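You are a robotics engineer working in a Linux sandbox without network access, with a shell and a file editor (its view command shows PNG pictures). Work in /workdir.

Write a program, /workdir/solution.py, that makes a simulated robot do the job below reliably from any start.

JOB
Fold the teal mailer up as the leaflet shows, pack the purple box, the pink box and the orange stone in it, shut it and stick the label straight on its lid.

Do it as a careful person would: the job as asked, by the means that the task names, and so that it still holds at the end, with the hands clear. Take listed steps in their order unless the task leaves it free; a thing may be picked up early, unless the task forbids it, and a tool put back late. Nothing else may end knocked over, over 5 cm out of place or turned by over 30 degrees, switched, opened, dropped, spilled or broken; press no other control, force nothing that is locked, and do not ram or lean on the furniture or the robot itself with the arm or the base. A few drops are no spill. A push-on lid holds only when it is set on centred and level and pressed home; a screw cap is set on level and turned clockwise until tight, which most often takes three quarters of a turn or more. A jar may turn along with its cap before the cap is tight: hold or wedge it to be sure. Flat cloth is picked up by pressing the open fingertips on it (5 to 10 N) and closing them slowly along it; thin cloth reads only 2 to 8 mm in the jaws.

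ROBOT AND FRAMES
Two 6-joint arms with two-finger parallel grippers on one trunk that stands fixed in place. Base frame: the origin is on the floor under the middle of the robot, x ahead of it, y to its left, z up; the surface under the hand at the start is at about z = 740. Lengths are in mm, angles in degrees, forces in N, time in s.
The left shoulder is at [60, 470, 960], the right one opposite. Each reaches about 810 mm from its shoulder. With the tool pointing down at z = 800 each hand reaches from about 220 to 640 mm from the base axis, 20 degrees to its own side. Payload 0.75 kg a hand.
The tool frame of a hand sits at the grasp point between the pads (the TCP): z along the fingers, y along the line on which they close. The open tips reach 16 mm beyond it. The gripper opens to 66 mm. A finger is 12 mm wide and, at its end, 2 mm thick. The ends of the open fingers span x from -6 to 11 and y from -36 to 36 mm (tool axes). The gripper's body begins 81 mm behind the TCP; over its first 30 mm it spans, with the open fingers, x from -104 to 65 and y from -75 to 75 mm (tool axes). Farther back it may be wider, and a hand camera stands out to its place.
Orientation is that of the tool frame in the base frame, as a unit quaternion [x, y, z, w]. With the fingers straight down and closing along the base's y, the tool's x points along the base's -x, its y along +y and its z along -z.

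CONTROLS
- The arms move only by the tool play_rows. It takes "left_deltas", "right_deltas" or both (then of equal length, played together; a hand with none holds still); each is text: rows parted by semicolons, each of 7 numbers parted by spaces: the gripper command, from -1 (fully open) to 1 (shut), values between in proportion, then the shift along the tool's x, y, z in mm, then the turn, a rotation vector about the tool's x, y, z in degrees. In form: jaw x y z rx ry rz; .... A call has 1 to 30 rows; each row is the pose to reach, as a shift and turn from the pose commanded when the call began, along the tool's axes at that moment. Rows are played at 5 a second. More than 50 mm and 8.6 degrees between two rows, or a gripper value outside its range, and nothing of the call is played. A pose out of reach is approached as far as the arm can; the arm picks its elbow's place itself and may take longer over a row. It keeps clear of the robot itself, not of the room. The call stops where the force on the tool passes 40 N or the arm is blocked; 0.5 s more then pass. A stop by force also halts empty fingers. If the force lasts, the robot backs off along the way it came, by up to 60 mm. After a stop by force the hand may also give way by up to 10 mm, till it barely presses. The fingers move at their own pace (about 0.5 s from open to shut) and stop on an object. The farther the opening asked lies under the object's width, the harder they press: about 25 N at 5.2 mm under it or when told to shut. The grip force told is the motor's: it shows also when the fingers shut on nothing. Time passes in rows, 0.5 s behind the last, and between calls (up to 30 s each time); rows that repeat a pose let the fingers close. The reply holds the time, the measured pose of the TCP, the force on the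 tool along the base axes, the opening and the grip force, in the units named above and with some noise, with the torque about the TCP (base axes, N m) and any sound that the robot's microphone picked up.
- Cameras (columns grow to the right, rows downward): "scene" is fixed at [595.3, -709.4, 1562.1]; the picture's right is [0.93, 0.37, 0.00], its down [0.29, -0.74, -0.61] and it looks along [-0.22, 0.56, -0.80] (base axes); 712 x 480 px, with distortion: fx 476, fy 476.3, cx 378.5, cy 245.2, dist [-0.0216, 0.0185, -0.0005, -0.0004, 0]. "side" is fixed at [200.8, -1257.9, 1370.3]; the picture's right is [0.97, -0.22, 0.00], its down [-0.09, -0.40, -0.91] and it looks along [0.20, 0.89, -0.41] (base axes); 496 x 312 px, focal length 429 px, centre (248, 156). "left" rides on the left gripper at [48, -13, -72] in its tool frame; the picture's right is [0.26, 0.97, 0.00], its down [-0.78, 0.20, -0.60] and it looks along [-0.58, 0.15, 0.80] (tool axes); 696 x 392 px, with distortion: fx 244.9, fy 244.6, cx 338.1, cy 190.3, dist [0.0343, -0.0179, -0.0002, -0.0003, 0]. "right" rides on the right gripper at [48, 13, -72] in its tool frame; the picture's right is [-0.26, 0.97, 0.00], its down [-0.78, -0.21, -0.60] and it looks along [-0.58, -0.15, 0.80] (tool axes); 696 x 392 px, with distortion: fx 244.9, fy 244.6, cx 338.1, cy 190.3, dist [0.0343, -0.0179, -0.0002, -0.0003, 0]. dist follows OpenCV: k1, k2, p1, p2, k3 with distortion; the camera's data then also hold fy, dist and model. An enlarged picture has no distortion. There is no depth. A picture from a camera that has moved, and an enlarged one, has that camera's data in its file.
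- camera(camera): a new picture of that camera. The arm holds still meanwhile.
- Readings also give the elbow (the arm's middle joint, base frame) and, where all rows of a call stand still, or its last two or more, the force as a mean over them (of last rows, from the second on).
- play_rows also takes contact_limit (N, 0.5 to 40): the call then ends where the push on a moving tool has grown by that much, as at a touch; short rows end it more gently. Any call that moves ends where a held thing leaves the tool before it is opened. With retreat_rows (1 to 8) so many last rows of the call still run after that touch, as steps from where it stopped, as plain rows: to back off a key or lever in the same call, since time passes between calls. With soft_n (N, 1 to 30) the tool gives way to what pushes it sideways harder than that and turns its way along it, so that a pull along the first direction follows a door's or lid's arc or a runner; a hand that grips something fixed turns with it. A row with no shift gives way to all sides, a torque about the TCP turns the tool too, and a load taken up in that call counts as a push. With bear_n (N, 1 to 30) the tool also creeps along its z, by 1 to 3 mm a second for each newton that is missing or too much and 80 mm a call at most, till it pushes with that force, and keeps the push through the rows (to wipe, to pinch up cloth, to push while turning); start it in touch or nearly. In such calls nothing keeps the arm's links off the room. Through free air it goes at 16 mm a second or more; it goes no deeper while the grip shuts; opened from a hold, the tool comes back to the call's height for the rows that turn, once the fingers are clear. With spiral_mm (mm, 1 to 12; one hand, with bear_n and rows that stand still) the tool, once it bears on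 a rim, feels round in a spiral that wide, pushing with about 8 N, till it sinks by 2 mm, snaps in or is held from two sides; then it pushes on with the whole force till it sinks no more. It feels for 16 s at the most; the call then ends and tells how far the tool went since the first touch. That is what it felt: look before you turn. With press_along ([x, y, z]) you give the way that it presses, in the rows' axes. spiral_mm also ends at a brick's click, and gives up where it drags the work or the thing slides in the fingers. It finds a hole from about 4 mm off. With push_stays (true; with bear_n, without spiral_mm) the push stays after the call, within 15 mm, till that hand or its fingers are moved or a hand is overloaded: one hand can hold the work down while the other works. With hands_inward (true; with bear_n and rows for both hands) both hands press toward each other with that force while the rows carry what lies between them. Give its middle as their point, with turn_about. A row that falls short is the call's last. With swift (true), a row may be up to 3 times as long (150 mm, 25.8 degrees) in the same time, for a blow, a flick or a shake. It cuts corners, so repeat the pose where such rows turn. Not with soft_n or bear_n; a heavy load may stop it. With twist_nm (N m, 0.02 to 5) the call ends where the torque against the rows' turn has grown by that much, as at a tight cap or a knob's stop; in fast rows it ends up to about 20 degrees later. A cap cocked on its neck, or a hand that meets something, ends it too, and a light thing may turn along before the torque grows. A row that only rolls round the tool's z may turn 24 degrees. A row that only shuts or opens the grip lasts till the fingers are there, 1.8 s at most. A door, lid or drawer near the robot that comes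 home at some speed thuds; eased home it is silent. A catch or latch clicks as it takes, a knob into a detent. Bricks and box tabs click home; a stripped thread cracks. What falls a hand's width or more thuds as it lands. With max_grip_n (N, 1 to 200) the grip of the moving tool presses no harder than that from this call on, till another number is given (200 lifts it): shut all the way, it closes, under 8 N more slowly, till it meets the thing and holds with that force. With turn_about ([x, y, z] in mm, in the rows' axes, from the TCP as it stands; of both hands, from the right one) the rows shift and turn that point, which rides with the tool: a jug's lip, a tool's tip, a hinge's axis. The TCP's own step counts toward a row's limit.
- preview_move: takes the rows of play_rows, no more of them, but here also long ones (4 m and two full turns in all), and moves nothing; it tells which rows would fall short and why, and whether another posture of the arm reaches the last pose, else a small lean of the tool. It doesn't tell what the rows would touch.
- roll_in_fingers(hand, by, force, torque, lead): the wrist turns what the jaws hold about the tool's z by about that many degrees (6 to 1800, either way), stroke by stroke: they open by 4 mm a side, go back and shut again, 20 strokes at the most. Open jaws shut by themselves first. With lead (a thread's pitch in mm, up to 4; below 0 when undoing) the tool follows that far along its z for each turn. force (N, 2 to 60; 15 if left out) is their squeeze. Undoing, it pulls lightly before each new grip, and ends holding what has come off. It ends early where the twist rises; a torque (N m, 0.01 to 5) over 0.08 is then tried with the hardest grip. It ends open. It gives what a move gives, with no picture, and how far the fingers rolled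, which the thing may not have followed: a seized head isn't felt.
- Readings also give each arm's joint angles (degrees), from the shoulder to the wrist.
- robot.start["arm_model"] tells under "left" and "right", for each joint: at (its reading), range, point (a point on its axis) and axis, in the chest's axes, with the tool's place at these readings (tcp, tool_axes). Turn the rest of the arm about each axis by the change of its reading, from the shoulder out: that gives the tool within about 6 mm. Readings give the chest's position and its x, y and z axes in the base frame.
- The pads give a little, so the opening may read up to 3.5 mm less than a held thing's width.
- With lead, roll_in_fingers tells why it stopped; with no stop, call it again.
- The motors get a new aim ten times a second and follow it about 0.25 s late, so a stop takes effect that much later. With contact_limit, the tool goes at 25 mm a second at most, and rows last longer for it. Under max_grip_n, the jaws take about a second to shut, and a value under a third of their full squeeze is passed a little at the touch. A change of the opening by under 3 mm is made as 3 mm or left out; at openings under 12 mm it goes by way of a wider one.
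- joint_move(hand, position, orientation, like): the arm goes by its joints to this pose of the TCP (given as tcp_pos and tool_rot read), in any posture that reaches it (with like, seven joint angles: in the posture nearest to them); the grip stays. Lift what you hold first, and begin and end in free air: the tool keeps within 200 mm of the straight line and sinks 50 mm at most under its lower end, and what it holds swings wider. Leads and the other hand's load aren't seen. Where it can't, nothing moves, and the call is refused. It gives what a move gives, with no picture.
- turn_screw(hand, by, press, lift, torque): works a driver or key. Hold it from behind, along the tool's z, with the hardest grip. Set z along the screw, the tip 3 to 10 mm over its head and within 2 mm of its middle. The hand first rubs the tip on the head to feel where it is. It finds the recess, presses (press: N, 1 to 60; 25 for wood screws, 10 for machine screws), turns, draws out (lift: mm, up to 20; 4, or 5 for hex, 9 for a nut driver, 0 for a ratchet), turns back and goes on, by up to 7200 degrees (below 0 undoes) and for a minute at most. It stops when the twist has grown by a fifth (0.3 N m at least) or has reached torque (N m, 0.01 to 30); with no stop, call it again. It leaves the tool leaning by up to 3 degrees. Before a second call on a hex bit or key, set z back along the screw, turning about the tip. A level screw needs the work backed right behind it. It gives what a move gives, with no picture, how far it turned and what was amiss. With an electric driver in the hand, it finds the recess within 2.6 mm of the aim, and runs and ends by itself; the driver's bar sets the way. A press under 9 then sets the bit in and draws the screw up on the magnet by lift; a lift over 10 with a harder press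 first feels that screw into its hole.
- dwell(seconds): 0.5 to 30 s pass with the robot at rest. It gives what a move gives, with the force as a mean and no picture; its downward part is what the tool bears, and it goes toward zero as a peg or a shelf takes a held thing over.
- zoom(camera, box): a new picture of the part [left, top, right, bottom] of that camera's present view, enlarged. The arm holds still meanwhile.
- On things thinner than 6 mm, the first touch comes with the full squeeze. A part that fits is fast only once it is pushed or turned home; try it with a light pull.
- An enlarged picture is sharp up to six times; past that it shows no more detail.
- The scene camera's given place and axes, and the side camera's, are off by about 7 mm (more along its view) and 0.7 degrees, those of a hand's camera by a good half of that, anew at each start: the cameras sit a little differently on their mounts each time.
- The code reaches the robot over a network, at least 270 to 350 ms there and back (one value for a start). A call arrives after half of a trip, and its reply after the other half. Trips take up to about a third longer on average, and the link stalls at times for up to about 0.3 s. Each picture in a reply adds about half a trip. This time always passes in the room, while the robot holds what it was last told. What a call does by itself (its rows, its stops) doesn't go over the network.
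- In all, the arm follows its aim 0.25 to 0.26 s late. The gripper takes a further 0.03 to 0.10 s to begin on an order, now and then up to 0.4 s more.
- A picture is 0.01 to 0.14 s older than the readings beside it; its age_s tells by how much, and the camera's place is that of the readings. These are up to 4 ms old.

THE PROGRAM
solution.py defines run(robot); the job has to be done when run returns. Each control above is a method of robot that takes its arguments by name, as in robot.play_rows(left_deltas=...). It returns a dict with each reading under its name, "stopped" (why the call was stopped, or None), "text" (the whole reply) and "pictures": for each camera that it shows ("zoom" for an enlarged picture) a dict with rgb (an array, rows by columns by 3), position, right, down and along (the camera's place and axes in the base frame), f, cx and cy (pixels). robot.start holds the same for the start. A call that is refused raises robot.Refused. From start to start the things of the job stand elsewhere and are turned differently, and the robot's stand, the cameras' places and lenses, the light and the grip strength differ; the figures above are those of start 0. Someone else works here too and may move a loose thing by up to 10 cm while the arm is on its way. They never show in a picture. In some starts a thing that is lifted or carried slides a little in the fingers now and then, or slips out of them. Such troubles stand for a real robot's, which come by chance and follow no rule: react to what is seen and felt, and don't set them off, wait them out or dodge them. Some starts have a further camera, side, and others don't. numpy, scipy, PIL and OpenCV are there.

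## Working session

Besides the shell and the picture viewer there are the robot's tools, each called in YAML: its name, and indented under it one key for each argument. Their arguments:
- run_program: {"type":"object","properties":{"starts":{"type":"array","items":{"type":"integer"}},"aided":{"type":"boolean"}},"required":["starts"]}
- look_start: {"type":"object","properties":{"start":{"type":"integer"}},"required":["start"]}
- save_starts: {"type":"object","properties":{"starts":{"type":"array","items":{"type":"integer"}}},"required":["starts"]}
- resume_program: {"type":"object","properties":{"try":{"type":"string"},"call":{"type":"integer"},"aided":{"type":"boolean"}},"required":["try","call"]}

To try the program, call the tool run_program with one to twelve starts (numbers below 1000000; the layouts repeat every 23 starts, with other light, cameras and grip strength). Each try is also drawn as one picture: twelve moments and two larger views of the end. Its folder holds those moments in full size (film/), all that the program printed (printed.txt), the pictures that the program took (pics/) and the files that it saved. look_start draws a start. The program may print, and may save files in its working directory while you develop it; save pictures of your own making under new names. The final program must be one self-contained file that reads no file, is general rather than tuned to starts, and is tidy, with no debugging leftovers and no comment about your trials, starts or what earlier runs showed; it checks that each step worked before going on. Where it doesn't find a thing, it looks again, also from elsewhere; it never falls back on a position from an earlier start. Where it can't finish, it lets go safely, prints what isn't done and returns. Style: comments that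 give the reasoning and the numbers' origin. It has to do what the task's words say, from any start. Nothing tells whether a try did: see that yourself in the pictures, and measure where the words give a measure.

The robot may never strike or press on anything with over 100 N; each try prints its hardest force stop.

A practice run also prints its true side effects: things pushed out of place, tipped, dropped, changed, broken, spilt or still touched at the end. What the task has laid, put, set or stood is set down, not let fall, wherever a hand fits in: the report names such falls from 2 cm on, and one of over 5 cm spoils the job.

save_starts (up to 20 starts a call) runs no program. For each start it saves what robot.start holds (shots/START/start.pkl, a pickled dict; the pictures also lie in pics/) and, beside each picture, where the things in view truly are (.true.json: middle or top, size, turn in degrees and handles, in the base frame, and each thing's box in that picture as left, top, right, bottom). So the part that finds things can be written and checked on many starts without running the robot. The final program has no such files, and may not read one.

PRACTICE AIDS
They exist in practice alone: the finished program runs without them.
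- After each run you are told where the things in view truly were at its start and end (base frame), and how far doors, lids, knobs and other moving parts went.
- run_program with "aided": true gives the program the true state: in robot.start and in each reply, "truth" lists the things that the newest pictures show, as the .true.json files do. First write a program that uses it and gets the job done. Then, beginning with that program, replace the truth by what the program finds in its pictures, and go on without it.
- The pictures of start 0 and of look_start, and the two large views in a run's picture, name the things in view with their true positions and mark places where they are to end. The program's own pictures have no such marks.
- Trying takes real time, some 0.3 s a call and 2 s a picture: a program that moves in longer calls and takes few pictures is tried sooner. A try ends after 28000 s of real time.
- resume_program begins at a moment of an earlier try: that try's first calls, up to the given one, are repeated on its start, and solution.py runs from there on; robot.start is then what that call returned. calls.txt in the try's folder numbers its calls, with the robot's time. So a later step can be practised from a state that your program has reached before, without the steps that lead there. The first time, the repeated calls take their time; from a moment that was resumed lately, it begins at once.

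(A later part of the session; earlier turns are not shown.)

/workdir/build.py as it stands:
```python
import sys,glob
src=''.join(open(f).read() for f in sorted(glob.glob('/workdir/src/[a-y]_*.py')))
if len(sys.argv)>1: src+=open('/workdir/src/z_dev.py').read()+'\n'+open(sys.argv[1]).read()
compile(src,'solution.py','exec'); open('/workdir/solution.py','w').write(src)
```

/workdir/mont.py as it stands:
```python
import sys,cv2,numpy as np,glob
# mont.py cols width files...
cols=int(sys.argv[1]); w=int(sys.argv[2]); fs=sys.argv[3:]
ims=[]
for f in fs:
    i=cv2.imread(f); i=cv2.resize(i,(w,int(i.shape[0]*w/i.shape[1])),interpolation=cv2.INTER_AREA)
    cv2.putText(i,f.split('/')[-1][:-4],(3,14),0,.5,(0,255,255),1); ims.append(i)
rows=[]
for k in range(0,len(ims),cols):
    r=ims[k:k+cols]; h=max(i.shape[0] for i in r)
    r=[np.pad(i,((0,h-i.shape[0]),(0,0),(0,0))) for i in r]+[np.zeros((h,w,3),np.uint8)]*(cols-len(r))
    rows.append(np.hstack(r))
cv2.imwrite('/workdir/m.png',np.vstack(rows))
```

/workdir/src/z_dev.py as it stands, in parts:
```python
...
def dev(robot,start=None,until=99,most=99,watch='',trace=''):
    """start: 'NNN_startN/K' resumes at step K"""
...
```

View /workdir/runs/155_start102/film.png

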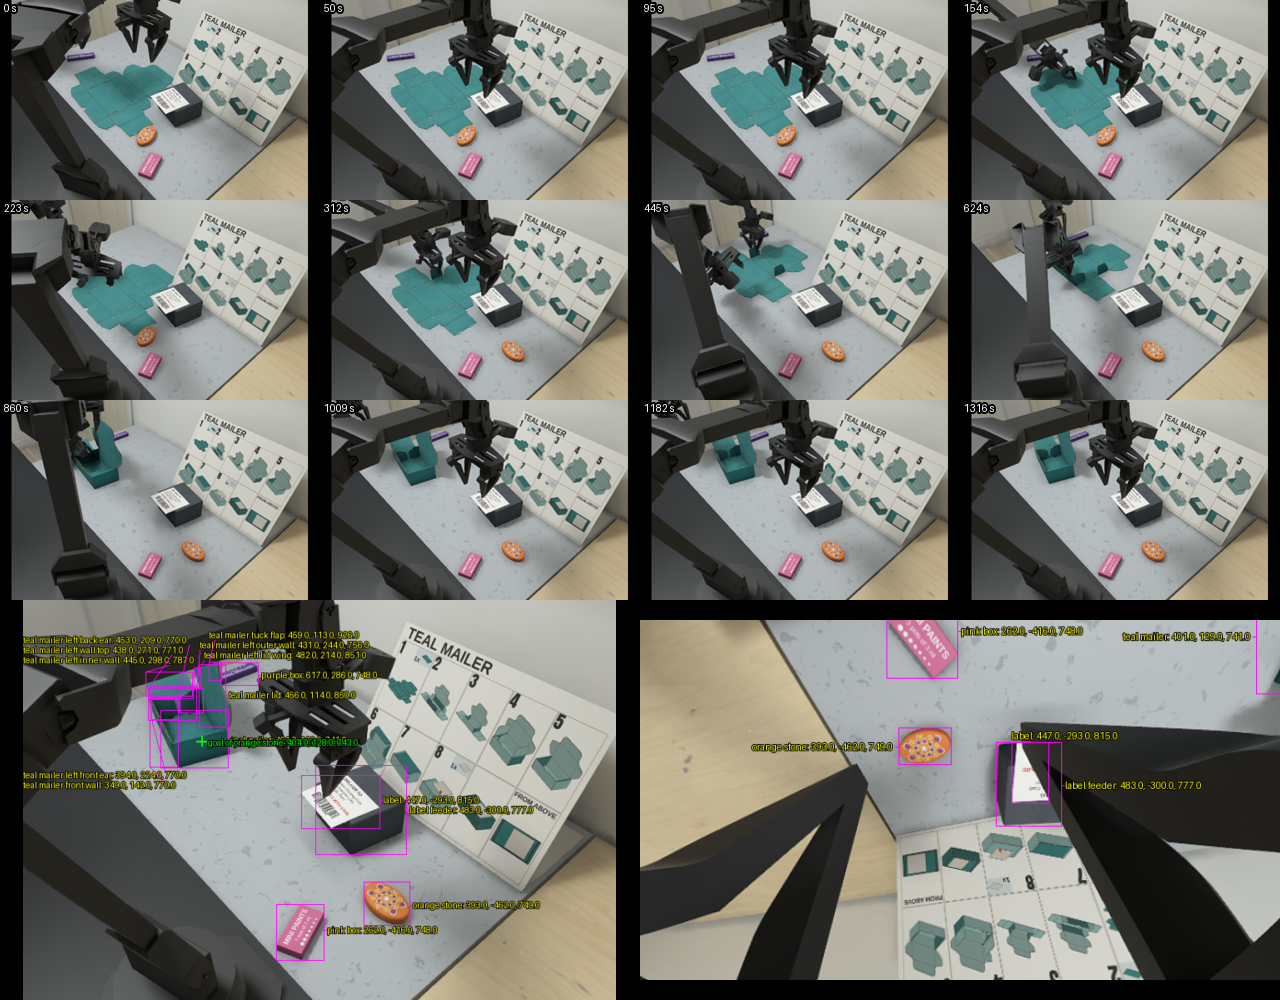

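```bash
cd /workdir && cat > x.py <<'E'
def run(robot):
    dev(robot,until=15,most=6)
E
python3 build.py x.py; cd runs/155_start102/pics; python3 /workdir/mont.py 3 640 345_right.png 356_right.png 359_right.png 361_right.png 366_left.png 368_right.png 378_right.png 392_right.png 418_left.png; sed -n 75,250p /workdir/src/d_shape.py
```

```text
    """The plate that carries the arms ends at x = 175 and is 833 high."""
    return np.maximum(points[:, 0] - 175, points[:, 2] - 833).min()


# The robot refuses poses in which one of these balls (x, y, z from the fingertips, radius) would meet a plate
# 10 mm shorter and 4 mm lower. Fitted to the answers of preview_move, to within 6 mm.
BALLS = np.array([(0, s * y, z, r) for y, z, r in ((34, -17, 25), (35, -63, 44), (54, -105, 41)) for s in (1, -1)]
                 + [(50, 0, -120, 39), (-102, 15, -130, 26), (-102, -15, -130, 26)], float)


def plate_room(tip, R):
    beyond = (BALLS[:, :3] @ R.T + tip)[:, ::2] - (165, 829)
    return (np.linalg.norm(np.maximum(beyond, 0), axis=1) - BALLS[:, 3]).min()


class Surroundings:
    """What a hand has to keep clear of: the table, the robot's own plate, things, card that stands up, the other hand."""

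    def __init__(self, things, mailers, touched=(), others=(), load=None):
        self.things, self.others, self.load = things, others, load
        names = [name for name in PANELS if name not in touched or name == "floor"]
        card = np.unique(np.vstack([np.empty((0, 3))] + [card_points(mailer, names) for mailer in mailers]).round(1), axis=0)
        self.points = np.vstack([card[card[:, 2] > TABLE + 8]] + [thing.points for thing in things])

    def clearance(self, station):
        palm, fingers = hand_points(station)
        hand = np.vstack([palm, fingers])
        gaps = [palm[:, 2].min() - TABLE - CARD, plate_distance(hand), plate_room(*station[:2]), hand_distance(station, self.points)]
        gaps += [thing.distance(hand).min() for thing in self.things]
        gaps += [hands_apart(station, other) for other in self.others]
        if self.load:
            tip, R = station[:2]
            gaps += [self.load.distance((self.points - tip) @ R).min(), plate_distance(self.load.points @ R.T + tip)]
            gaps += [thing.distance(self.load.points @ R.T + tip).min() for thing in self.things]
        return min(gaps)


def some(stations, count=5):
    """The station of approach, and a few of the rest from the first to the last."""
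    return stations[:1] + [stations[k] for k in np.unique(np.linspace(1, len(stations) - 1, count).round().astype(int)) if len(stations) > 1]


def cheapest(plans):
    """Of plans that begin with their cost."""
    return min(plans, key=lambda plan: plan[0], default=(np.inf, None, None, None))


def leaning(out, lean, slant=0.0, roll=0.0):
    """Tool axes: the fingers down and closing along out, the wrist leaning towards out, then slanted round it."""
    return turned(out * slant) @ tool_axes(-UP * cosd(lean) - out * sind(lean), out) @ about_z(roll)


def low_corner(R, width=2.2):
    """How far a fingertip's lowest corner lies under its middle."""
    return 5 * abs(R[2, 0]) + width * abs(R[2, 1])


def backed(station, distance, jaw=None):
    """The station drawn back along the fingers."""
    return station[0] - distance * station[1][:, 2], station[1], station[2] if jaw is None else jaw


def raised(station, height):
    return (station[0] + UP * height,) + tuple(station[1:])


class Hands(Rig):
    """The robot, choosing among ways to hold its hands and finding paths between them.

    A station is the place of the fingertips, the tool's axes and the jaw. A way is a cost and a list of stations."""

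    def __init__(self, robot):
        super().__init__(robot)
        self.mailer = None
        self.things = {}         # what else stands on the table, by name

    def station(self, side):
        return self.arms[side].aim() + (self.arms[side].jaw,)

    def around(self, side, touched=(), mailers=None, others=None):
        others = [self.station(other_side(side))] if others is None else others
        things = [thing.solid for name, thing in self.things.items() if name not in touched]
        return Surroundings(things, mailers or ([self.mailer] if self.mailer else []), touched, others, self.load)

    def rank(self, side, ways, around, count=1, wanted=20):
        """The cheapest ways, once tight reach and a clearance of less than wanted (mm) are charged for."""
        arm, reached, found = self.arms[side], [], []
        for cost, stations in ways:
            q, room = arm.postures(stations)
            # Between stations that are near each other the hand goes straight, so no joint may swing round.
            near = np.linalg.norm(np.diff([s[0] for s in stations], axis=0), axis=1) < 90
            if room.min() > 0 and np.abs(np.diff(q, axis=0))[near].max(initial=0) < 100:
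                cost += 50 * sum(np.abs(q - stop).max(1).min() < 8 for stop in arm.stops)
                reached.append((cost + max(0, 30 - room.min()) ** 2 / 30 + np.abs(q[:, 5]).max() / 60, len(reached), stations, q))
        for cost, _, stations, q in sorted(reached):
            if len(found) >= count and cost >= found[count - 1][0]:
                break
            gap = wanted
            for station, angles in zip(some(stations), some(list(q))):
                if gap > 3:
                    # The robot shuns its plate by its own readings, which are a little off.
                    tcp, R = arm.chain(angles)[:2]
                    gap = min(gap, around.clearance(station), plate_room(tcp + R @ TIP, R) - 3)
            if gap > 3:
                found = sorted(found + [(cost + (wanted - gap) ** 2 / 6, stations)], key=lambda f: f[0])
        return found[:count]

    def best(self, side, ways, around, wanted=20):
        return (self.rank(side, ways, around, 1, wanted) or [(np.inf, None)])[0]

    def choose(self, side, ways, around, purpose):
        stations = self.best(side, ways, around)[1]
        if stations is None:
            raise Trouble(f"the {side} hand has no room to {purpose}")
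        return stations

    def either(self, ways, touched, mailer=None, wanted=20):
        """The cost, the hand and the stations of the cheapest way that either hand has alone."""
        ways = list(ways)
        plans = {side: self.best(side, ways, self.around(side, touched, [mailer or self.mailer], []), wanted) for side in SIDES}
        return cheapest((cost, side, stations) for side, (cost, stations) in plans.items())

    def pair(self, side, ways, touched, helps, held, mailers):
        """The cost, the hand and its stations, and the other hand's, which stays at the end of its way to help.

        Loose goods are left out of account, as they can be put aside."""
        works = self.rank(side, ways, self.around(side, [*touched, *GOODS], mailers[:1], []), 20)
        holds = self.rank(other_side(side), helps, self.around(other_side(side), [*held, *GOODS], mailers, []), 300) if works else []
        found = (np.inf, side, None, None)
        for (cost, work), (more, hold) in itertools.product(works, holds):
            gap = 20
            for a, b in itertools.product(some(work)[::-1], hold[::-1]) if cost + more < found[0] else ():
                gap = min(gap, hands_apart(a, b))
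                if gap <= 3:
                    break
            else:
                found = cheapest([found, (cost + more + (20 - gap) ** 2 / 6, side, work, hold)])
        return found

    def travel(self, side, goal, settle=False):
        """Go from one free place to another by the joints, over whatever stands between."""
        arm, around, start = self.arms[side], self.around(side), self.station(side)
        enough = min(25, around.clearance(start) - 2, around.clearance(goal) - 2)
        paths = []
        for height in (0, 40, 80, 130, 190, 250):
            ends = []
            for tip, R, jaw in (start, goal):
                above = [(tip + UP * height + unit((arm.points[1] - tip) * (1, 1, 0)) * back, R, jaw) for back in range(0, height + 1, 20)]
                ends.append(above[np.argmax(np.minimum(arm.postures(above)[1], 3))])
            q = arm.postures([start] + ends + [goal])[0]
            rows = []
            for a, b, jaw in zip(q, q[1:], (start[2], goal[2], goal[2])):
                count = int(np.ceil(np.abs((b - a) / (3, 3, 4, 7, 6, 7)).max() + 1e-6))
                rows += [(a + (b - a) * f, jaw) for f in np.arange(1, count + 1) / count]
            poses = [arm.true_pose(q, way=np.zeros(6)) + (jaw,) for q, jaw in rows[::2]]
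            paths.append((min(around.clearance((tcp + R @ TIP, R, jaw)) for tcp, R, jaw in poses), rows))
            if paths[-1][0] >= enough:
                break
        rows = max(paths, key=lambda path: path[0])[1]
        rows[-1] = (arm.posture(*goal[:2], rows[-1][0])[0], goal[2])
        self.play(side, rows, settle)

    def rest(self, side):
        """The hand's station beside the work, high and out of the way."""
        return vec(300, 400 * self.arms[side].sign, 1000), tool_axes(-UP, vec(0, 1, 0)), OPEN

    def park(self, side):
        if np.linalg.norm(self.station(side)[0] - self.rest(side)[0]) > 5:
            self.travel(side, self.rest(side))

    def approach(self, side, stations):
        """Bring a hand to the first of its stations, after sending the other aside if that one is near any."""
        other = self.station(other_side(side))
        if min(np.linalg.norm(other[0] - s[0]) for s in stations) < 330:
            self.park(other_side(side))
        self.travel(side, stations[0])
```

View /workdir/m.png

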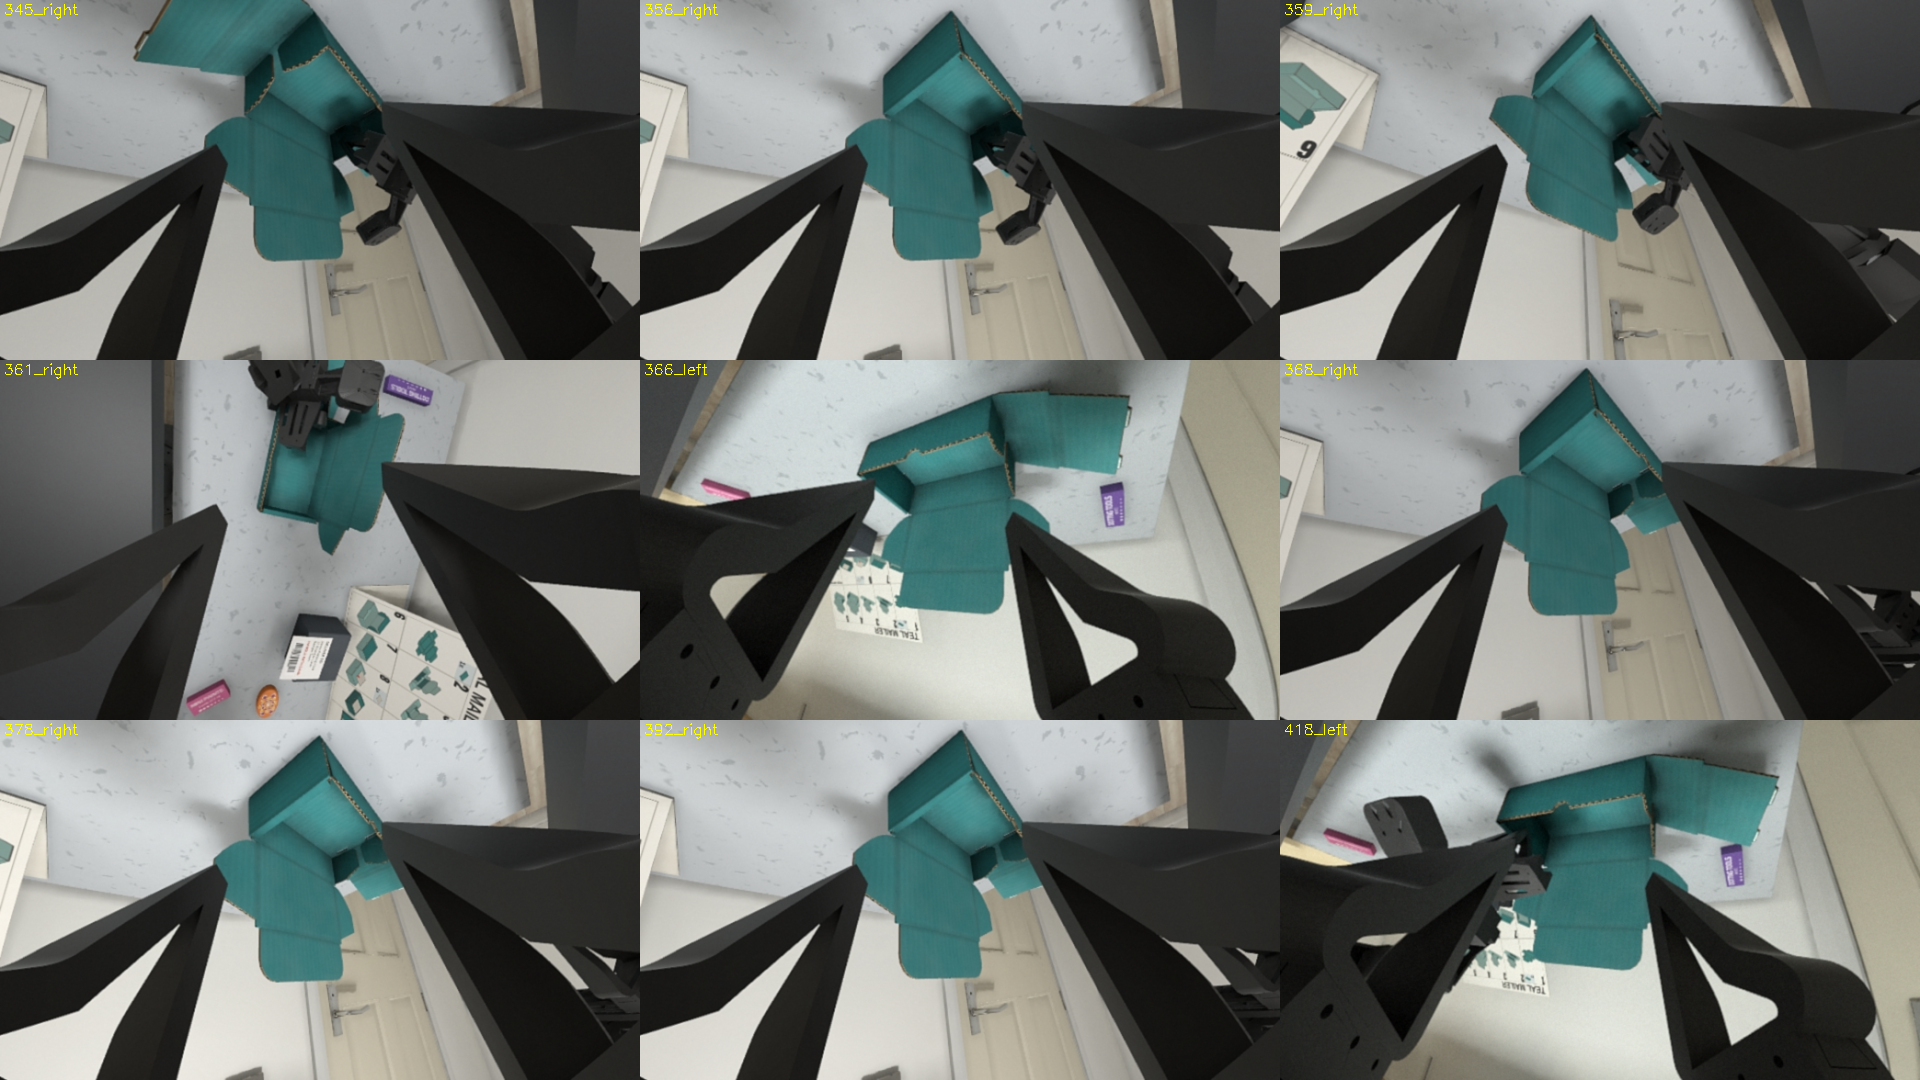

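run_program:
  starts: [102,107]
  aided: true

```text
start 102: the program ran to its end; ended at 1312 s after 468 calls; force stops 0; side effects: none; picture: runs/156_start102/film.png
truly, at the start (base frame, mm): teal mailer middle [344.0, -70.0, 741.0], turned -93.0 degrees; purple box middle [391.0, 240.0, 748.0], turned 153.0 degrees; teal mailer inside top [348.0, -70.0, 743.0], turned -93.0 degrees; pink box middle [262.0, -416.0, 748.0], turned 25.0 degrees; orange stone middle [324.0, -319.0, 749.0], turned -69.0 degrees; label middle [447.0, -293.0, 815.0], turned -100.0 degrees; teal mailer front wall middle [263.0, -65.0, 741.0], turned to -0.0 degrees (shut 90.0, open 0.0); teal mailer left front ear middle [270.0, 47.0, 741.0], turned to -0.0 degrees (shut 90.0, open 0.0); teal mailer left outer wall middle [351.0, 52.0, 741.0], turned to -0.0 degrees (shut 90.0, open 0.0); teal mailer left wall top middle [353.0, 85.0, 741.0], turned to 0.0 degrees (shut 90.0, open 0.0); teal mailer back wall middle [425.0, -75.0, 741.0], turned to -0.0 degrees (shut 90.0, open 0.0); teal mailer left inner wall middle [355.0, 116.0, 741.0], turned to 0.0 degrees (shut 90.0, open 0.0); teal mailer left back ear middle [430.0, 38.0, 741.0], turned to 0.0 degrees (shut 90.0, open 0.0); teal mailer right front ear middle [257.0, -178.0, 741.0], turned to -0.0 degrees (shut 90.0, open 0.0); teal mailer right outer wall middle [337.0, -192.0, 741.0], turned to -0.0 degrees (shut 90.0, open 0.0); teal mailer right wall top middle [335.0, -225.0, 741.0], turned to 0.0 degrees (shut 90.0, open 0.0)
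truly, at the end (base frame, mm): teal mailer middle [381.0, 6.0, 741.0], turned -91.0 degrees; purple box middle [388.0, 1.0, 751.0], turned 90.0 degrees; teal mailer inside top [385.0, 6.0, 743.0], turned -91.0 degrees; pink box middle [387.0, -31.0, 767.0], turned 178.0 degrees; orange stone middle [390.0, 34.0, 768.0], turned 89.0 degrees; label middle [447.0, -293.0, 815.0], turned -100.0 degrees; label feeder middle [483.0, -300.0, 777.0], turned -100.0 degrees; teal mailer left lid wing middle [438.0, 108.0, 851.0], turned to 1.3 degrees (shut 90.0, open 0.0); teal mailer right lid wing middle [434.0, -98.0, 851.0], turned to 1.1 degrees (shut 90.0, open 0.0); teal mailer left wall top middle [383.0, 96.0, 799.0], turned to 91.4 degrees (shut 90.0, open 0.0); teal mailer right wall top middle [380.0, -85.0, 800.0], turned to 88.0 degrees (shut 90.0, open 0.0); teal mailer left front ear middle [353.0, 96.0, 769.0], turned to 89.4 degrees (shut 90.0, open 0.0); teal mailer left outer wall middle [383.0, 99.0, 771.0], turned to 89.5 degrees (shut 90.0, open 0.0); teal mailer left inner wall middle [383.0, 92.0, 771.0], turned to 87.9 degrees (shut 90.0, open 0.0); teal mailer right front ear middle [350.0, -84.0, 769.0], turned to 89.4 degrees (shut 90.0, open 0.0); teal mailer right outer wall middle [380.0, -88.0, 771.0], turned to 89.5 degrees (shut 90.0, open 0.0)
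truly, parts that move: teal mailer front wall turns from 90 (shut) to 0 (open) degrees: -0 at the start, -0 to 133.6 on the way, 89.2 at the end; teal mailer left front ear turns from 90 (shut) to 0 (open) degrees: -0 at the start, -0 to 172 on the way, 89.4 at the end; teal mailer left outer wall turns from 90 (shut) to 0 (open) degrees: -0 at the start, -0 to 90.4 on the way, 89.5 at the end; teal mailer left wall top turns from 90 (shut) to 0 (open) degrees: 0 at the start, -0.1 to 98.4 on the way, 91.4 at the end; teal mailer back wall turns from 90 (shut) to 0 (open) degrees: -0 at the start, -0.2 to 92.6 on the way, 89.3 at the end; teal mailer left inner wall turns from 90 (shut) to 0 (open) degrees: 0 at the start, 0 to 110.6 on the way, 87.9 at the end; teal mailer left back ear turns from 90 (shut) to 0 (open) degrees: 0 at the start, 0 to 168.6 on the way, 89.4 at the end; teal mailer right front ear turns from 90 (shut) to 0 (open) degrees: -0 at the start, -0 to 167.2 on the way, 89.4 at the end
While folding up a first ear: the edge of the back ear L has not come up.
While folding the back ear R: the back ear R has not stayed up.

start 107: the program ran to its end; ended at 1116 s after 400 calls; force stops 0; side effects: none; picture: runs/156_start107/film.png
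truly, at the start (base frame, mm): teal mailer middle [362.0, 59.0, 741.0], turned -66.0 degrees; purple box middle [357.0, 342.0, 748.0], turned 98.0 degrees; teal mailer inside top [366.0, 61.0, 743.0], turned -66.0 degrees; pink box middle [302.0, -375.0, 748.0], turned -5.0 degrees; orange stone middle [325.0, -241.0, 749.0], turned -36.0 degrees; label middle [490.0, -303.0, 815.0], turned -64.0 degrees; teal mailer left back ear middle [389.0, 195.0, 741.0], turned to 0.0 degrees (shut 90.0, open 0.0); teal mailer back wall middle [437.0, 93.0, 741.0], turned to -0.0 degrees (shut 90.0, open 0.0); teal mailer left outer wall middle [312.0, 171.0, 741.0], turned to -0.0 degrees (shut 90.0, open 0.0); teal mailer left lid wing middle [467.0, 220.0, 741.0], turned to 0.0 degrees (shut 90.0, open 0.0); teal mailer left wall top middle [299.0, 201.0, 741.0], turned to 0.0 degrees (shut 90.0, open 0.0); teal mailer lid middle [510.0, 126.0, 741.0], turned to -0.0 degrees (shut 90.0, open 0.0); teal mailer left inner wall middle [286.0, 229.0, 741.0], turned to 0.0 degrees (shut 90.0, open 0.0); teal mailer left front ear middle [243.0, 129.0, 741.0], turned to -0.0 degrees (shut 90.0, open 0.0); teal mailer front wall middle [289.0, 26.0, 741.0], turned to -0.0 degrees (shut 90.0, open 0.0); teal mailer right back ear middle [482.0, -10.0, 741.0], turned to 0.0 degrees (shut 90.0, open 0.0)
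truly, at the end (base frame, mm): teal mailer middle [376.0, 61.0, 741.0], turned -90.0 degrees; purple box middle [385.0, 58.0, 751.0], turned 91.0 degrees; teal mailer inside top [380.0, 61.0, 743.0], turned -90.0 degrees; pink box middle [385.0, 26.0, 767.0], turned -180.0 degrees; orange stone middle [386.0, 90.0, 768.0], turned -91.0 degrees; label middle [490.0, -303.0, 815.0], turned -64.0 degrees; teal mailer left lid wing middle [430.0, 164.0, 851.0], turned to 1.3 degrees (shut 90.0, open 0.0); teal mailer left wall top middle [376.0, 151.0, 800.0], turned to 88.2 degrees (shut 90.0, open 0.0); teal mailer left front ear middle [346.0, 151.0, 769.0], turned to 89.4 degrees (shut 90.0, open 0.0); teal mailer left outer wall middle [376.0, 154.0, 771.0], turned to 89.5 degrees (shut 90.0, open 0.0); teal mailer left inner wall middle [376.0, 147.0, 771.0], turned to 91.1 degrees (shut 90.0, open 0.0); label feeder middle [524.0, -287.0, 777.0], turned -64.0 degrees; teal mailer left back ear middle [406.0, 151.0, 769.0], turned to 89.4 degrees (shut 90.0, open 0.0); teal mailer tuck flap middle [434.0, 61.0, 927.0], turned to 0.3 degrees (shut 90.0, open 0.0); teal mailer lid middle [431.0, 61.0, 850.0], turned to -1.4 degrees (shut 90.0, open 0.0); teal mailer front wall middle [323.0, 60.0, 770.0], turned to 89.2 degrees (shut 90.0, open 0.0)
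truly, parts that move: teal mailer left back ear turns from 90 (shut) to 0 (open) degrees: 0 at the start, 0 to 170.3 on the way, 89.4 at the end; teal mailer back wall turns from 90 (shut) to 0 (open) degrees: -0 at the start, -0 to 92.6 on the way, 89.3 at the end; teal mailer left outer wall turns from 90 (shut) to 0 (open) degrees: -0 at the start, -0 to 90.4 on the way, 89.5 at the end; teal mailer left lid wing turns from 90 (shut) to 0 (open) degrees: 0 at the start, 0 to 1.6 on the way, 1.3 at the end; teal mailer left wall top turns from 90 (shut) to 0 (open) degrees: 0 at the start, -1.1 to 99.1 on the way, 88.2 at the end; teal mailer lid turns from 90 (shut) to 0 (open) degrees: -0 at the start, -1.5 to 1.3 on the way, -1.4 at the end; teal mailer left inner wall turns from 90 (shut) to 0 (open) degrees: 0 at the start, -1 to 103.5 on the way, 91.1 at the end; teal mailer left front ear turns from 90 (shut) to 0 (open) degrees: -0 at the start, -7.4 to 168.3 on the way, 89.4 at the end
While folding the front: the front has not stayed up.
```

```bash
cd /workdir && grep -A40 "STEP 8 " runs/156_start102/log.txt | cut -c1-230; echo; grep -A60 "STEP 11 " runs/156_start107/log.txt | cut -c1-230; sed -n 100,382p src/b_see.py
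```

```text
STEP 8 @272 folding the outer R t=0 cpu=51
    272 carry (449,53,-88) -> (380,90,-102)
    278 hold left [ 28. -65.  37.] 2.1
    284 loc (381,91,-102) d1 e(-3.2,-1.1,0.2) 670:0.88 
    284 plan fold the outer R infl 2r
    304 loc (380,91,-101) d0 e(-3.5,-1.7,-0.3) 681:0.88 oR36/35
STEP 9 @304 fetching the goods t=0 cpu=55
STEP 10 @304 raising the walls and rolling the sides t=0 cpu=56
    304 plan bend the back wall 37l
    323 loc (380,92,-100) d1 e(-3.0,-1.2,0.2) 646:0.89 646:0.89 ba37/36 beL87/87 oL30/29
BENT @323
    323 plan raise the walls 49l
    338 loc (381,92,-99) d1 e(-5.1,0.1,0.1) 303:0.92 303:0.92 304:0.92 fr85/84 ba87/88
BRACED @338 left
  ! 345 None click, click 
    350 loc (382,91,-99) d1 e(-4.4,-2.6,-0.5) 226:0.62 fr89/87 beL90/91 beR90/89 oR90/90 tR90/80 iR90/100
    362 loc (387,93,-97) d6 e(-2.1,-0.7,0.7) 333:0.82 beL87/88
  ! 369 None click, click 
    374 loc (389,91,-98) d3 e(0.0,-2.4,-0.3) 308:0.82 oL90/90 tL90/80 iL90/99
    383 loc (388,91,-98) d1 e(-1.0,-1.6,-0.5) 661:0.89 661:0.92 
STEP 11 @383 placing the tray t=0 cpu=63
    383 carry (388,91,-98) -> (380,0,-90)
    388 hold right [ 88. -10.  36.] 8.4
    395 loc (380,3,-91) d3 e(-2.1,-1.6,0.3) 665:0.85 
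    395 plan pack the box inf 154
STEP 12 @395 packing the purple box t=0 cpu=96
    398 rec purple box 2 (array([-1.2, -0.8,  0. ]), np.float64(0.0))
    398 shift purple box [615. 284.] -> [384.   0.]
    400 rec purple box 1 (array([-1.1, -0. ,  0. ]), np.float64(0.0))
    416 loc (379,4,-91) d1 e(-1.8,-2.2,-0.1) 635:0.80 
    419 rec purple box 1 (array([-3.9, -1.2,  0. ]), np.float64(-1.0))
    419 lies purple box true [ 5.  7. 11.] seen [ 4.  5. 11.]
STEP 13 @419 packing the pink box t=0 cpu=99
    422 rec pink box 3 (array([-2., -4.,  0.]), np.float64(0.0))
    422 shift pink box [ 260. -420.] -> [383. -33.]
    424 rec pink box 1 (array([-2.1, -2.7,  0. ]), np.float64(0.0))
    432 slid pink box 0.1 slant 20 o 39.1
    440 loc (380,4,-91) d1 e(-1.2,-2.4,-0.1) 586:0.79 
    443 rec pink box 1 (array([-3.6, -1.4,  0. ]), np.float64(1.5))
    443 lies pink box true [37.  7. 27.] seen [36.  4. 27.]
STEP 14 @443 packing the orange stone t=0 cpu=103

STEP 11 @328 placing the tray t=0 cpu=59
    328 plan pack the box 183
STEP 12 @328 packing the purple box t=0 cpu=62
    331 rec purple box 4 (array([-1.4,  8.4,  0. ]), np.float64(0.0))
    331 shift purple box [366. 393.] -> [385.  63.]
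    333 rec purple box 2 (array([0.1, 7.8, 0. ]), np.float64(0.0))
    347 loc (380,66,-89) d1 e(3.6,5.4,1.2) 650:0.80 
    350 rec purple box 2 (array([0.3, 7.1, 0. ]), np.float64(0.0))
    350 lies purple box true [ 4.  9. 11.] seen [ 2.  6. 11.]
STEP 13 @350 packing the pink box t=0 cpu=65
    353 rec pink box 5 (array([11.9,  0.9,  0. ]), np.float64(1.0))
    353 shift pink box [ 314. -374.] -> [385.  30.]
    355 rec pink box 2 (array([11.3,  0.3,  0. ]), np.float64(0.0))
    363 slid pink box -0.1 slant 20 o 39.1
    371 loc (380,66,-89) d1 e(3.6,4.8,1.2) 627:0.82 
    374 rec pink box 3 (array([2. , 4.8, 0. ]), np.float64(0.0))
    374 lies pink box true [35.  8. 27.] seen [35.  6. 27.]
STEP 14 @374 packing the orange stone t=0 cpu=68
    377 rec orange stone 5 (array([9.8, 3.6, 0. ]), np.float64(0.0))
    377 shift orange stone [ 335. -237.] -> [384.  94.]
    379 rec orange stone 4 (array([9.2, 4.4, 0. ]), np.float64(3.0))
    387 slid orange stone -2.2 slant 38 o 52.6
    395 loc (380,66,-89) d1 e(4.5,4.9,0.9) 591:0.83 
    398 rec orange stone 7 (array([0.7, 7.3, 0. ]), np.float64(-0.5))
    398 lies orange stone true [-29.  10.  28.] seen [-31.   7.  28.]
END 15 @398
    found = {}
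    for name, (_, _, _, outline) in PANELS.items():
        turn = np.sign(cv2.contourArea(outline.astype(np.float32), True))
        points, normals = [], []
        for a, b in zip(outline, np.roll(outline, -1, 0)):
            length = np.linalg.norm(b - a)
            if length >= 7:
                along = (b - a) / length
                for t in np.linspace(2.5, length - 2.5, max(1, int(length / 4))):
                    points.append(np.r_[a + along * t, 0])
                    normals.append(vec(along[1], -along[0], 0) * turn)
        creases = [(at, way) for other, (parent, at, way, _) in PANELS.items() if parent and name in (parent, other)]
        found[name] = np.array(points), np.array(normals), np.all([np.abs((points - at) @ way) > 2 for at, way in creases], axis=0)
    return found


RIMS = rim_samples()


def branch(name):
    """A panel with all that hang on it."""
    return [name] + [n for child, (parent, *_) in PANELS.items() if parent == name for n in branch(child)]


def side_panels(tag):
    """All that makes up a finished side wall."""
    return branch("outer " + tag) + ["front ear " + tag, "back ear " + tag]


class Mailer:
    """Where the mailer lies and how far each crease is folded. The floor's angle is that by which it has rocked back."""

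    def __init__(self, x, y, yaw, angles=None):
        self.x, self.y, self.yaw = x, y, yaw
        self.angles = dict(angles or dict.fromkeys(PANELS, 0.0))

    def copy(self, **changes):
        made = Mailer(self.x, self.y, self.yaw, self.angles)
        made.__dict__.update(changes)
        return made

    def folded(self, angles):
        return Mailer(self.x, self.y, self.yaw, {**self.angles, **angles})

    @property
    def axes(self):
        return about_z(self.yaw)

    def locked(self):
        """The tags of the sides that are rolled and locked."""
        return [tag for tag in TAGS if min(self.angles["outer " + tag], self.angles["inner " + tag]) > 75]

    def at(self, x, y, z):
        """A point of the box's frame (z above the table) in the robot's frame."""
        return self.axes @ vec(x, y, z) + vec(self.x, self.y, TABLE)

    def local(self, point):
        return (np.asarray(point, float) - vec(self.x, self.y, TABLE)) @ self.axes

    def frames(self):
        """For each panel the rotation and shift that take the flat blank's mid-plane to its place."""
        rocked = self.axes @ turned(vec(-self.angles["floor"], 0, 0))
        frames = {"floor": (rocked, self.at(0, HALF_Y, 0) - rocked @ vec(0, HALF_Y, -CARD / 2))}
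        for name, (parent, crease, way, _) in PANELS.items():
            if parent:
                R, t = frames[parent]
                fold = turned(cross(way, UP) * self.angles[name])
                frames[name] = (R @ fold, t + R @ (crease - fold @ crease))
        return frames

    def on(self, name, x, y, z=0.0):
        """Where the blank's point (x, y) on this panel is, z off its mid-plane towards the inner face."""
        R, t = self.frames()[name]
        return R @ vec(x, y, z) + t


def inside(outline, points):
    """Which of the 2D points lie in the polygon."""
    a, b = outline, np.roll(outline, -1, 0)
    x, y = points[:, :1], points[:, 1:2]
    straddles = (a[:, 1] > y) != (b[:, 1] > y)
    with np.errstate(divide="ignore", invalid="ignore"):
        beyond = x < a[:, 0] + (y - a[:, 1]) * (b[:, 0] - a[:, 0]) / (b[:, 1] - a[:, 1])
    return (straddles & beyond).sum(1) % 2 == 1


def surface_samples(name):
    outline = PANELS[name][3]
    grid = np.stack(np.meshgrid(*[np.arange(a + 8, b, 18) for a, b in zip(outline.min(0), outline.max(0))]), -1).reshape(-1, 2)
    grid = grid[inside(outline, grid)]
    return np.vstack([RIMS[name][0][::2], np.c_[grid, np.zeros(len(grid))]])


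SURFACES = {name: surface_samples(name) for name in PANELS}


def card_points(mailer, names=PANELS):
    frames = mailer.frames()
    return np.vstack([SURFACES[name] @ frames[name][0].T + frames[name][1] for name in names])


def card_along(frames, eye, points):
    """How far along the ray from the eye through each point (1 = the point) the first panel lies."""
    first = np.full(len(points), np.inf)
    for name, (R, t) in frames.items():
        origin, rays = (eye - t) @ R, (points - eye) @ R
        outline = PANELS[name][3]
        for face in (-CARD / 2, CARD / 2):
            with np.errstate(divide="ignore", invalid="ignore"):
                reach = (face - origin[2]) / rays[:, 2]
            hits = origin[:2] + rays[:, :2] * reach[:, None]
            near = np.flatnonzero((reach > 0) & (reach < first) & (hits > outline.min(0)).all(1) & (hits < outline.max(0)).all(1))
            near = near[inside(outline, hits[near])]
            first[near] = reach[near]
    return first


def edge_points(mailer, view, p, R):
    """The points of the card's faces that lie on its outline in this view, and those of cut edges that show within it.

    Returns their panel's name, their place on the blank, their pixels, the edge's normal there, and which are cuts."""
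    frames = mailer.frames()
    parts = []
    for name, (Q, t) in frames.items():
        rim, out, cut = RIMS[name]
        face = rim + UP * CARD / 2 * np.sign((p - t) @ Q[:, 2])
        parts.append((np.full(len(rim), name), face, face @ Q.T + t, rim, rim @ Q.T + t, out @ Q.T, np.cross(out, UP) @ Q.T, cut))
    columns = [np.concatenate(column) for column in zip(*parts)]
    pixels = view.project(columns[2], p, R)
    keep = ((columns[2] - p) @ R[:, 2] > 25) & (pixels > 4).all(1) & (pixels < np.subtract(view.teal.shape[::-1], 5)).all(1)
    names, spots, points, rims, middles, normals, tangents, cut = (column[keep] for column in columns)
    sight = (points - p) / np.linalg.norm(points - p, axis=1)[:, None]
    side = np.cross(tangents, sight)
    side /= np.linalg.norm(side, axis=1)[:, None] + 1e-9
    facing = (side * normals).sum(1)
    side *= np.sign(facing)[:, None]
    outline = np.isinf(card_along(frames, p, points + 4 * side))
    cut = cut & ~outline & (middles[:, 2] > TABLE + 12) & ((normals * sight).sum(1) < -0.3)
    cut[cut] = card_along(frames, p, middles[cut] + normals[cut]) > 1
    spots, points = np.where(cut[:, None], rims, spots), np.where(cut[:, None], middles, points)
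    pixels = view.project(points, p, R)
    along = view.project(points + 0.5 * tangents, p, R) - pixels
    across = np.c_[along[:, 1], -along[:, 0]] / (np.linalg.norm(along, axis=1)[:, None] + 1e-9)
    across *= np.sign((across * (view.project(points + 0.5 * side, p, R) - pixels)).sum(1))[:, None]
    keep = cut | (outline & (np.abs(facing) > 0.15))
    return names[keep], spots[keep], pixels[keep], across[keep], cut[keep]


def teal_edges(view, pixels, across, cut, reach):
    """Along each normal the nearest strong step from teal to something that is not the (black) robot.

    For a cut edge it is the nearest brown line with teal on both sides."""
    steps = np.arange(-reach - 4, reach + 4.1, 0.5)
    line = pixels[:, None] + across[:, None] * steps[None, :, None]
    teal, red = sample(view.teal, line), sample(view.red, line)
    banks = np.minimum(teal[:, :-16], teal[:, 16:])
    drop = np.nan_to_num(np.where(cut[:, None], banks - teal[:, 8:-8], teal[:, 6:-10] - teal[:, 10:-6]))
    clean = np.where(cut[:, None], (banks > 0.13) & (teal[:, 8:-8] < 0.1), (teal[:, 2:-14] > 0.13) & (teal[:, 14:-2] < 0.08) & (red[:, 16:] > 62))
    rank = np.where(clean, drop * (1 - 0.4 * np.abs(steps[8:-8]) / reach), 0)
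    best, rows = rank.argmax(1), np.arange(len(pixels))
    window = np.clip(best[:, None] + np.arange(-3, 4), 0, drop.shape[1] - 1)
    weight = np.maximum(drop[rows[:, None], window], 0) ** 2 + 1e-9
    offset = (weight * steps[8:-8][window]).sum(1) / weight.sum(1)
    return pixels + across * offset[:, None], rank[rows, best] > 0.05


def fit_mailer(mailer, views, loose, camera_sigma, reaches=(24, 14, 8, 5, 3, 3)):
    """Fit the mailer's outline to the views.

    loose maps "x", "y", "yaw" and crease names to how far each may be off (one sigma); each camera may be
    off by camera_sigma (mm, degrees). Returns the fitted mailer, the cameras' poses, and details of the fit."""
    keys = list(loose)
    sigma = np.r_[[loose[k] for k in keys], np.tile(np.repeat(camera_sigma, 3), len(views))]
    x = np.zeros(len(sigma))

    def state(x):
        made = mailer.copy()
        for key, change in zip(keys, x):
            if key in made.angles:
                made.angles[key] += change
            else:
                setattr(made, key, getattr(made, key) + change)
        shifts = x[len(keys):].reshape(-1, 6)
        return made, [(v.p + d[:3], turned(d[3:]) @ v.R) for v, d in zip(views, shifts)]

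    def misses(x, matches):
        made, poses = state(x)
        frames = made.frames()
        out = []
        for view, pose, (groups, spots, target, across) in zip(views, poses, matches):
            points = np.empty_like(spots)
            for name, rows in groups.items():
                points[rows] = spots[rows] @ frames[name][0].T + frames[name][1]
            out.append(((view.project(points, *pose) - target) * across).sum(1))
        return np.concatenate(out)

    for reach in reaches:
        made, poses = state(x)
        matches, expected = [], 0
        for view, pose in zip(views, poses):
            names, spots, pixels, across, cut = edge_points(made, view, *pose)
            target, seen = teal_edges(view, pixels, across, cut, reach)
            expected += int(((sample(view.red, pixels + 3 * across) > 62) | (sample(view.teal, pixels + 3 * across) > 0.13)).sum())
            groups = {name: np.flatnonzero(names[seen] == name) for name in set(names[seen])}
            matches.append((groups, spots[seen], target[seen], across[seen]))
        scale = max(0.7, reach / 5)
        for _ in range(2):
            miss = misses(x, matches)
            J = np.column_stack([(misses(x + d, matches) - miss) / 0.02 for d in 0.02 * np.eye(len(x))])
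            # Neighbouring points err alike, so a point counts as much as a pixel error of twice the scale.
            weight = 1 / (1 + (miss / scale) ** 2) / (2 * scale) ** 2
            information = (J.T * weight) @ J
            x = x - np.linalg.solve(information + np.diag(sigma ** -2.0), (J.T * weight) @ miss + x / sigma ** 2)
    good = int((np.abs(misses(x, matches)) < 1.5).sum())
    spread = np.sqrt(np.diag(np.linalg.inv(information + np.diag(sigma ** -2.0))))
    return (*state(x), dict(good=good, share=good / max(expected, 1), information=information, spread=dict(zip(keys, spread))))


def search_mailer(mailer, views):
    """The place within 130 mm and 45 degrees of the expected one where most of the card's surface looks teal."""
    shifts = np.stack(np.meshgrid(*[np.arange(-128.0, 129, 8)] * 2, [0]), -1).reshape(-1, 1, 3)
    best = (-np.inf, None)
    for turn in range(-44, 45, 4):
        points = card_points(mailer.copy(yaw=mailer.yaw + turn))[::6] + shifts
        score = sum(np.nan_to_num(view.seen(view.card, points)).mean(1) for view in views)
        dx, dy, _ = shifts[score.argmax(), 0]
        best = max(best, (score.max(), mailer.copy(x=mailer.x + dx, y=mailer.y + dy, yaw=mailer.yaw + turn)), key=lambda b: b[0])
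    return best[1]


def silhouette(view, mailer, names):
    mask, frames = np.zeros(view.card.shape, np.uint8), mailer.frames()
    for name in names:
        R, t = frames[name]
        cv2.fillPoly(mask, [np.round(np.clip(view.project(RIMS[name][0] @ R.T + t), -2000, 2000)).astype(np.int32)], 1)
    return mask


def scan_crease(mailer, views, name):
    """The mailer with this crease at the angle at which its panels best fill the teal that the others leave over."""
    others = [n for n in PANELS if n not in branch(name)]
    spare = [view.card * (1 - cv2.dilate(silhouette(view, mailer, others), np.ones((5, 5), np.uint8))) for view in views]

    def score(angle):
        # Where the views cannot tell, two pixels a degree keep the expected angle.
        shape = mailer.folded({name: angle})
        return sum((image * silhouette(view, shape, branch(name))).sum() for view, image in zip(views, spare)) - 2 * abs(angle - mailer.angles[name])

    return mailer.folded({name: max([mailer.angles[name], *range(0, 121, 3)], key=score)})


def match_mailer(expected, views, creases):
    """The mailer as these views show it, and how well it fits. Any angle is allowed for the named creases."""
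    rigid = [name for tag in expected.locked() for name in side_panels(tag) + ["front", "back"]]

    def fitted(mailer):
        moving = [name for name, angle in mailer.angles.items() if name in creases or (abs(angle) > 5 and name not in rigid)]
        loose = {"x": 15, "y": 15, "yaw": 6, **dict.fromkeys(moving, 4)}
        return fit_mailer(mailer, views, loose, (0.7, 0.15))[::2]      # calibrated, the cameras are good to 0.7 mm and 0.15 degrees

    def better(found, mailer):
        other = fitted(mailer)
        return other if other[1]["share"] > found[1]["share"] + 0.06 and other[1]["good"] > 0.8 * found[1]["good"] else found

    found = expected,
    for _ in range(1 + (len(creases) > 2)):
        mailer = found[0]
        for name in creases * (1 + (len(creases) > 2)):
            mailer = scan_crease(mailer, views, name)
        for tag in TAGS:
            if "inner " + tag in creases and mailer.angles["outer " + tag] > 70:     # only a rolled side stays upright
                mailer = mailer.folded(dict.fromkeys(side_panels(tag), 90))
        found = fitted(mailer)
    # With its back wall creased but free, the mailer may rock back on that crease, or come forward again.
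    if found[1]["share"] < 0.75 and not rigid and 5 < expected.angles["back"] < 60:
        for back, part in itertools.product((15, 28, 42), (0, 0.6, 1)):
            found = better(found, expected.folded({"back": back, "floor": back * part}))
    # A panel that is seen against other card shows only by its cut edge, which the fit finds from up to 8 degrees off.
    for name, change in itertools.product(creases, (-16, 16)):
        if found[0].angles[name] > 20:
            found = better(found, found[0].folded({name: found[0].angles[name] + change}))
    mailer, fit = found
    return mailer.folded({"floor": mailer.angles["floor"] * (mailer.angles["floor"] > 5)}), fit
```

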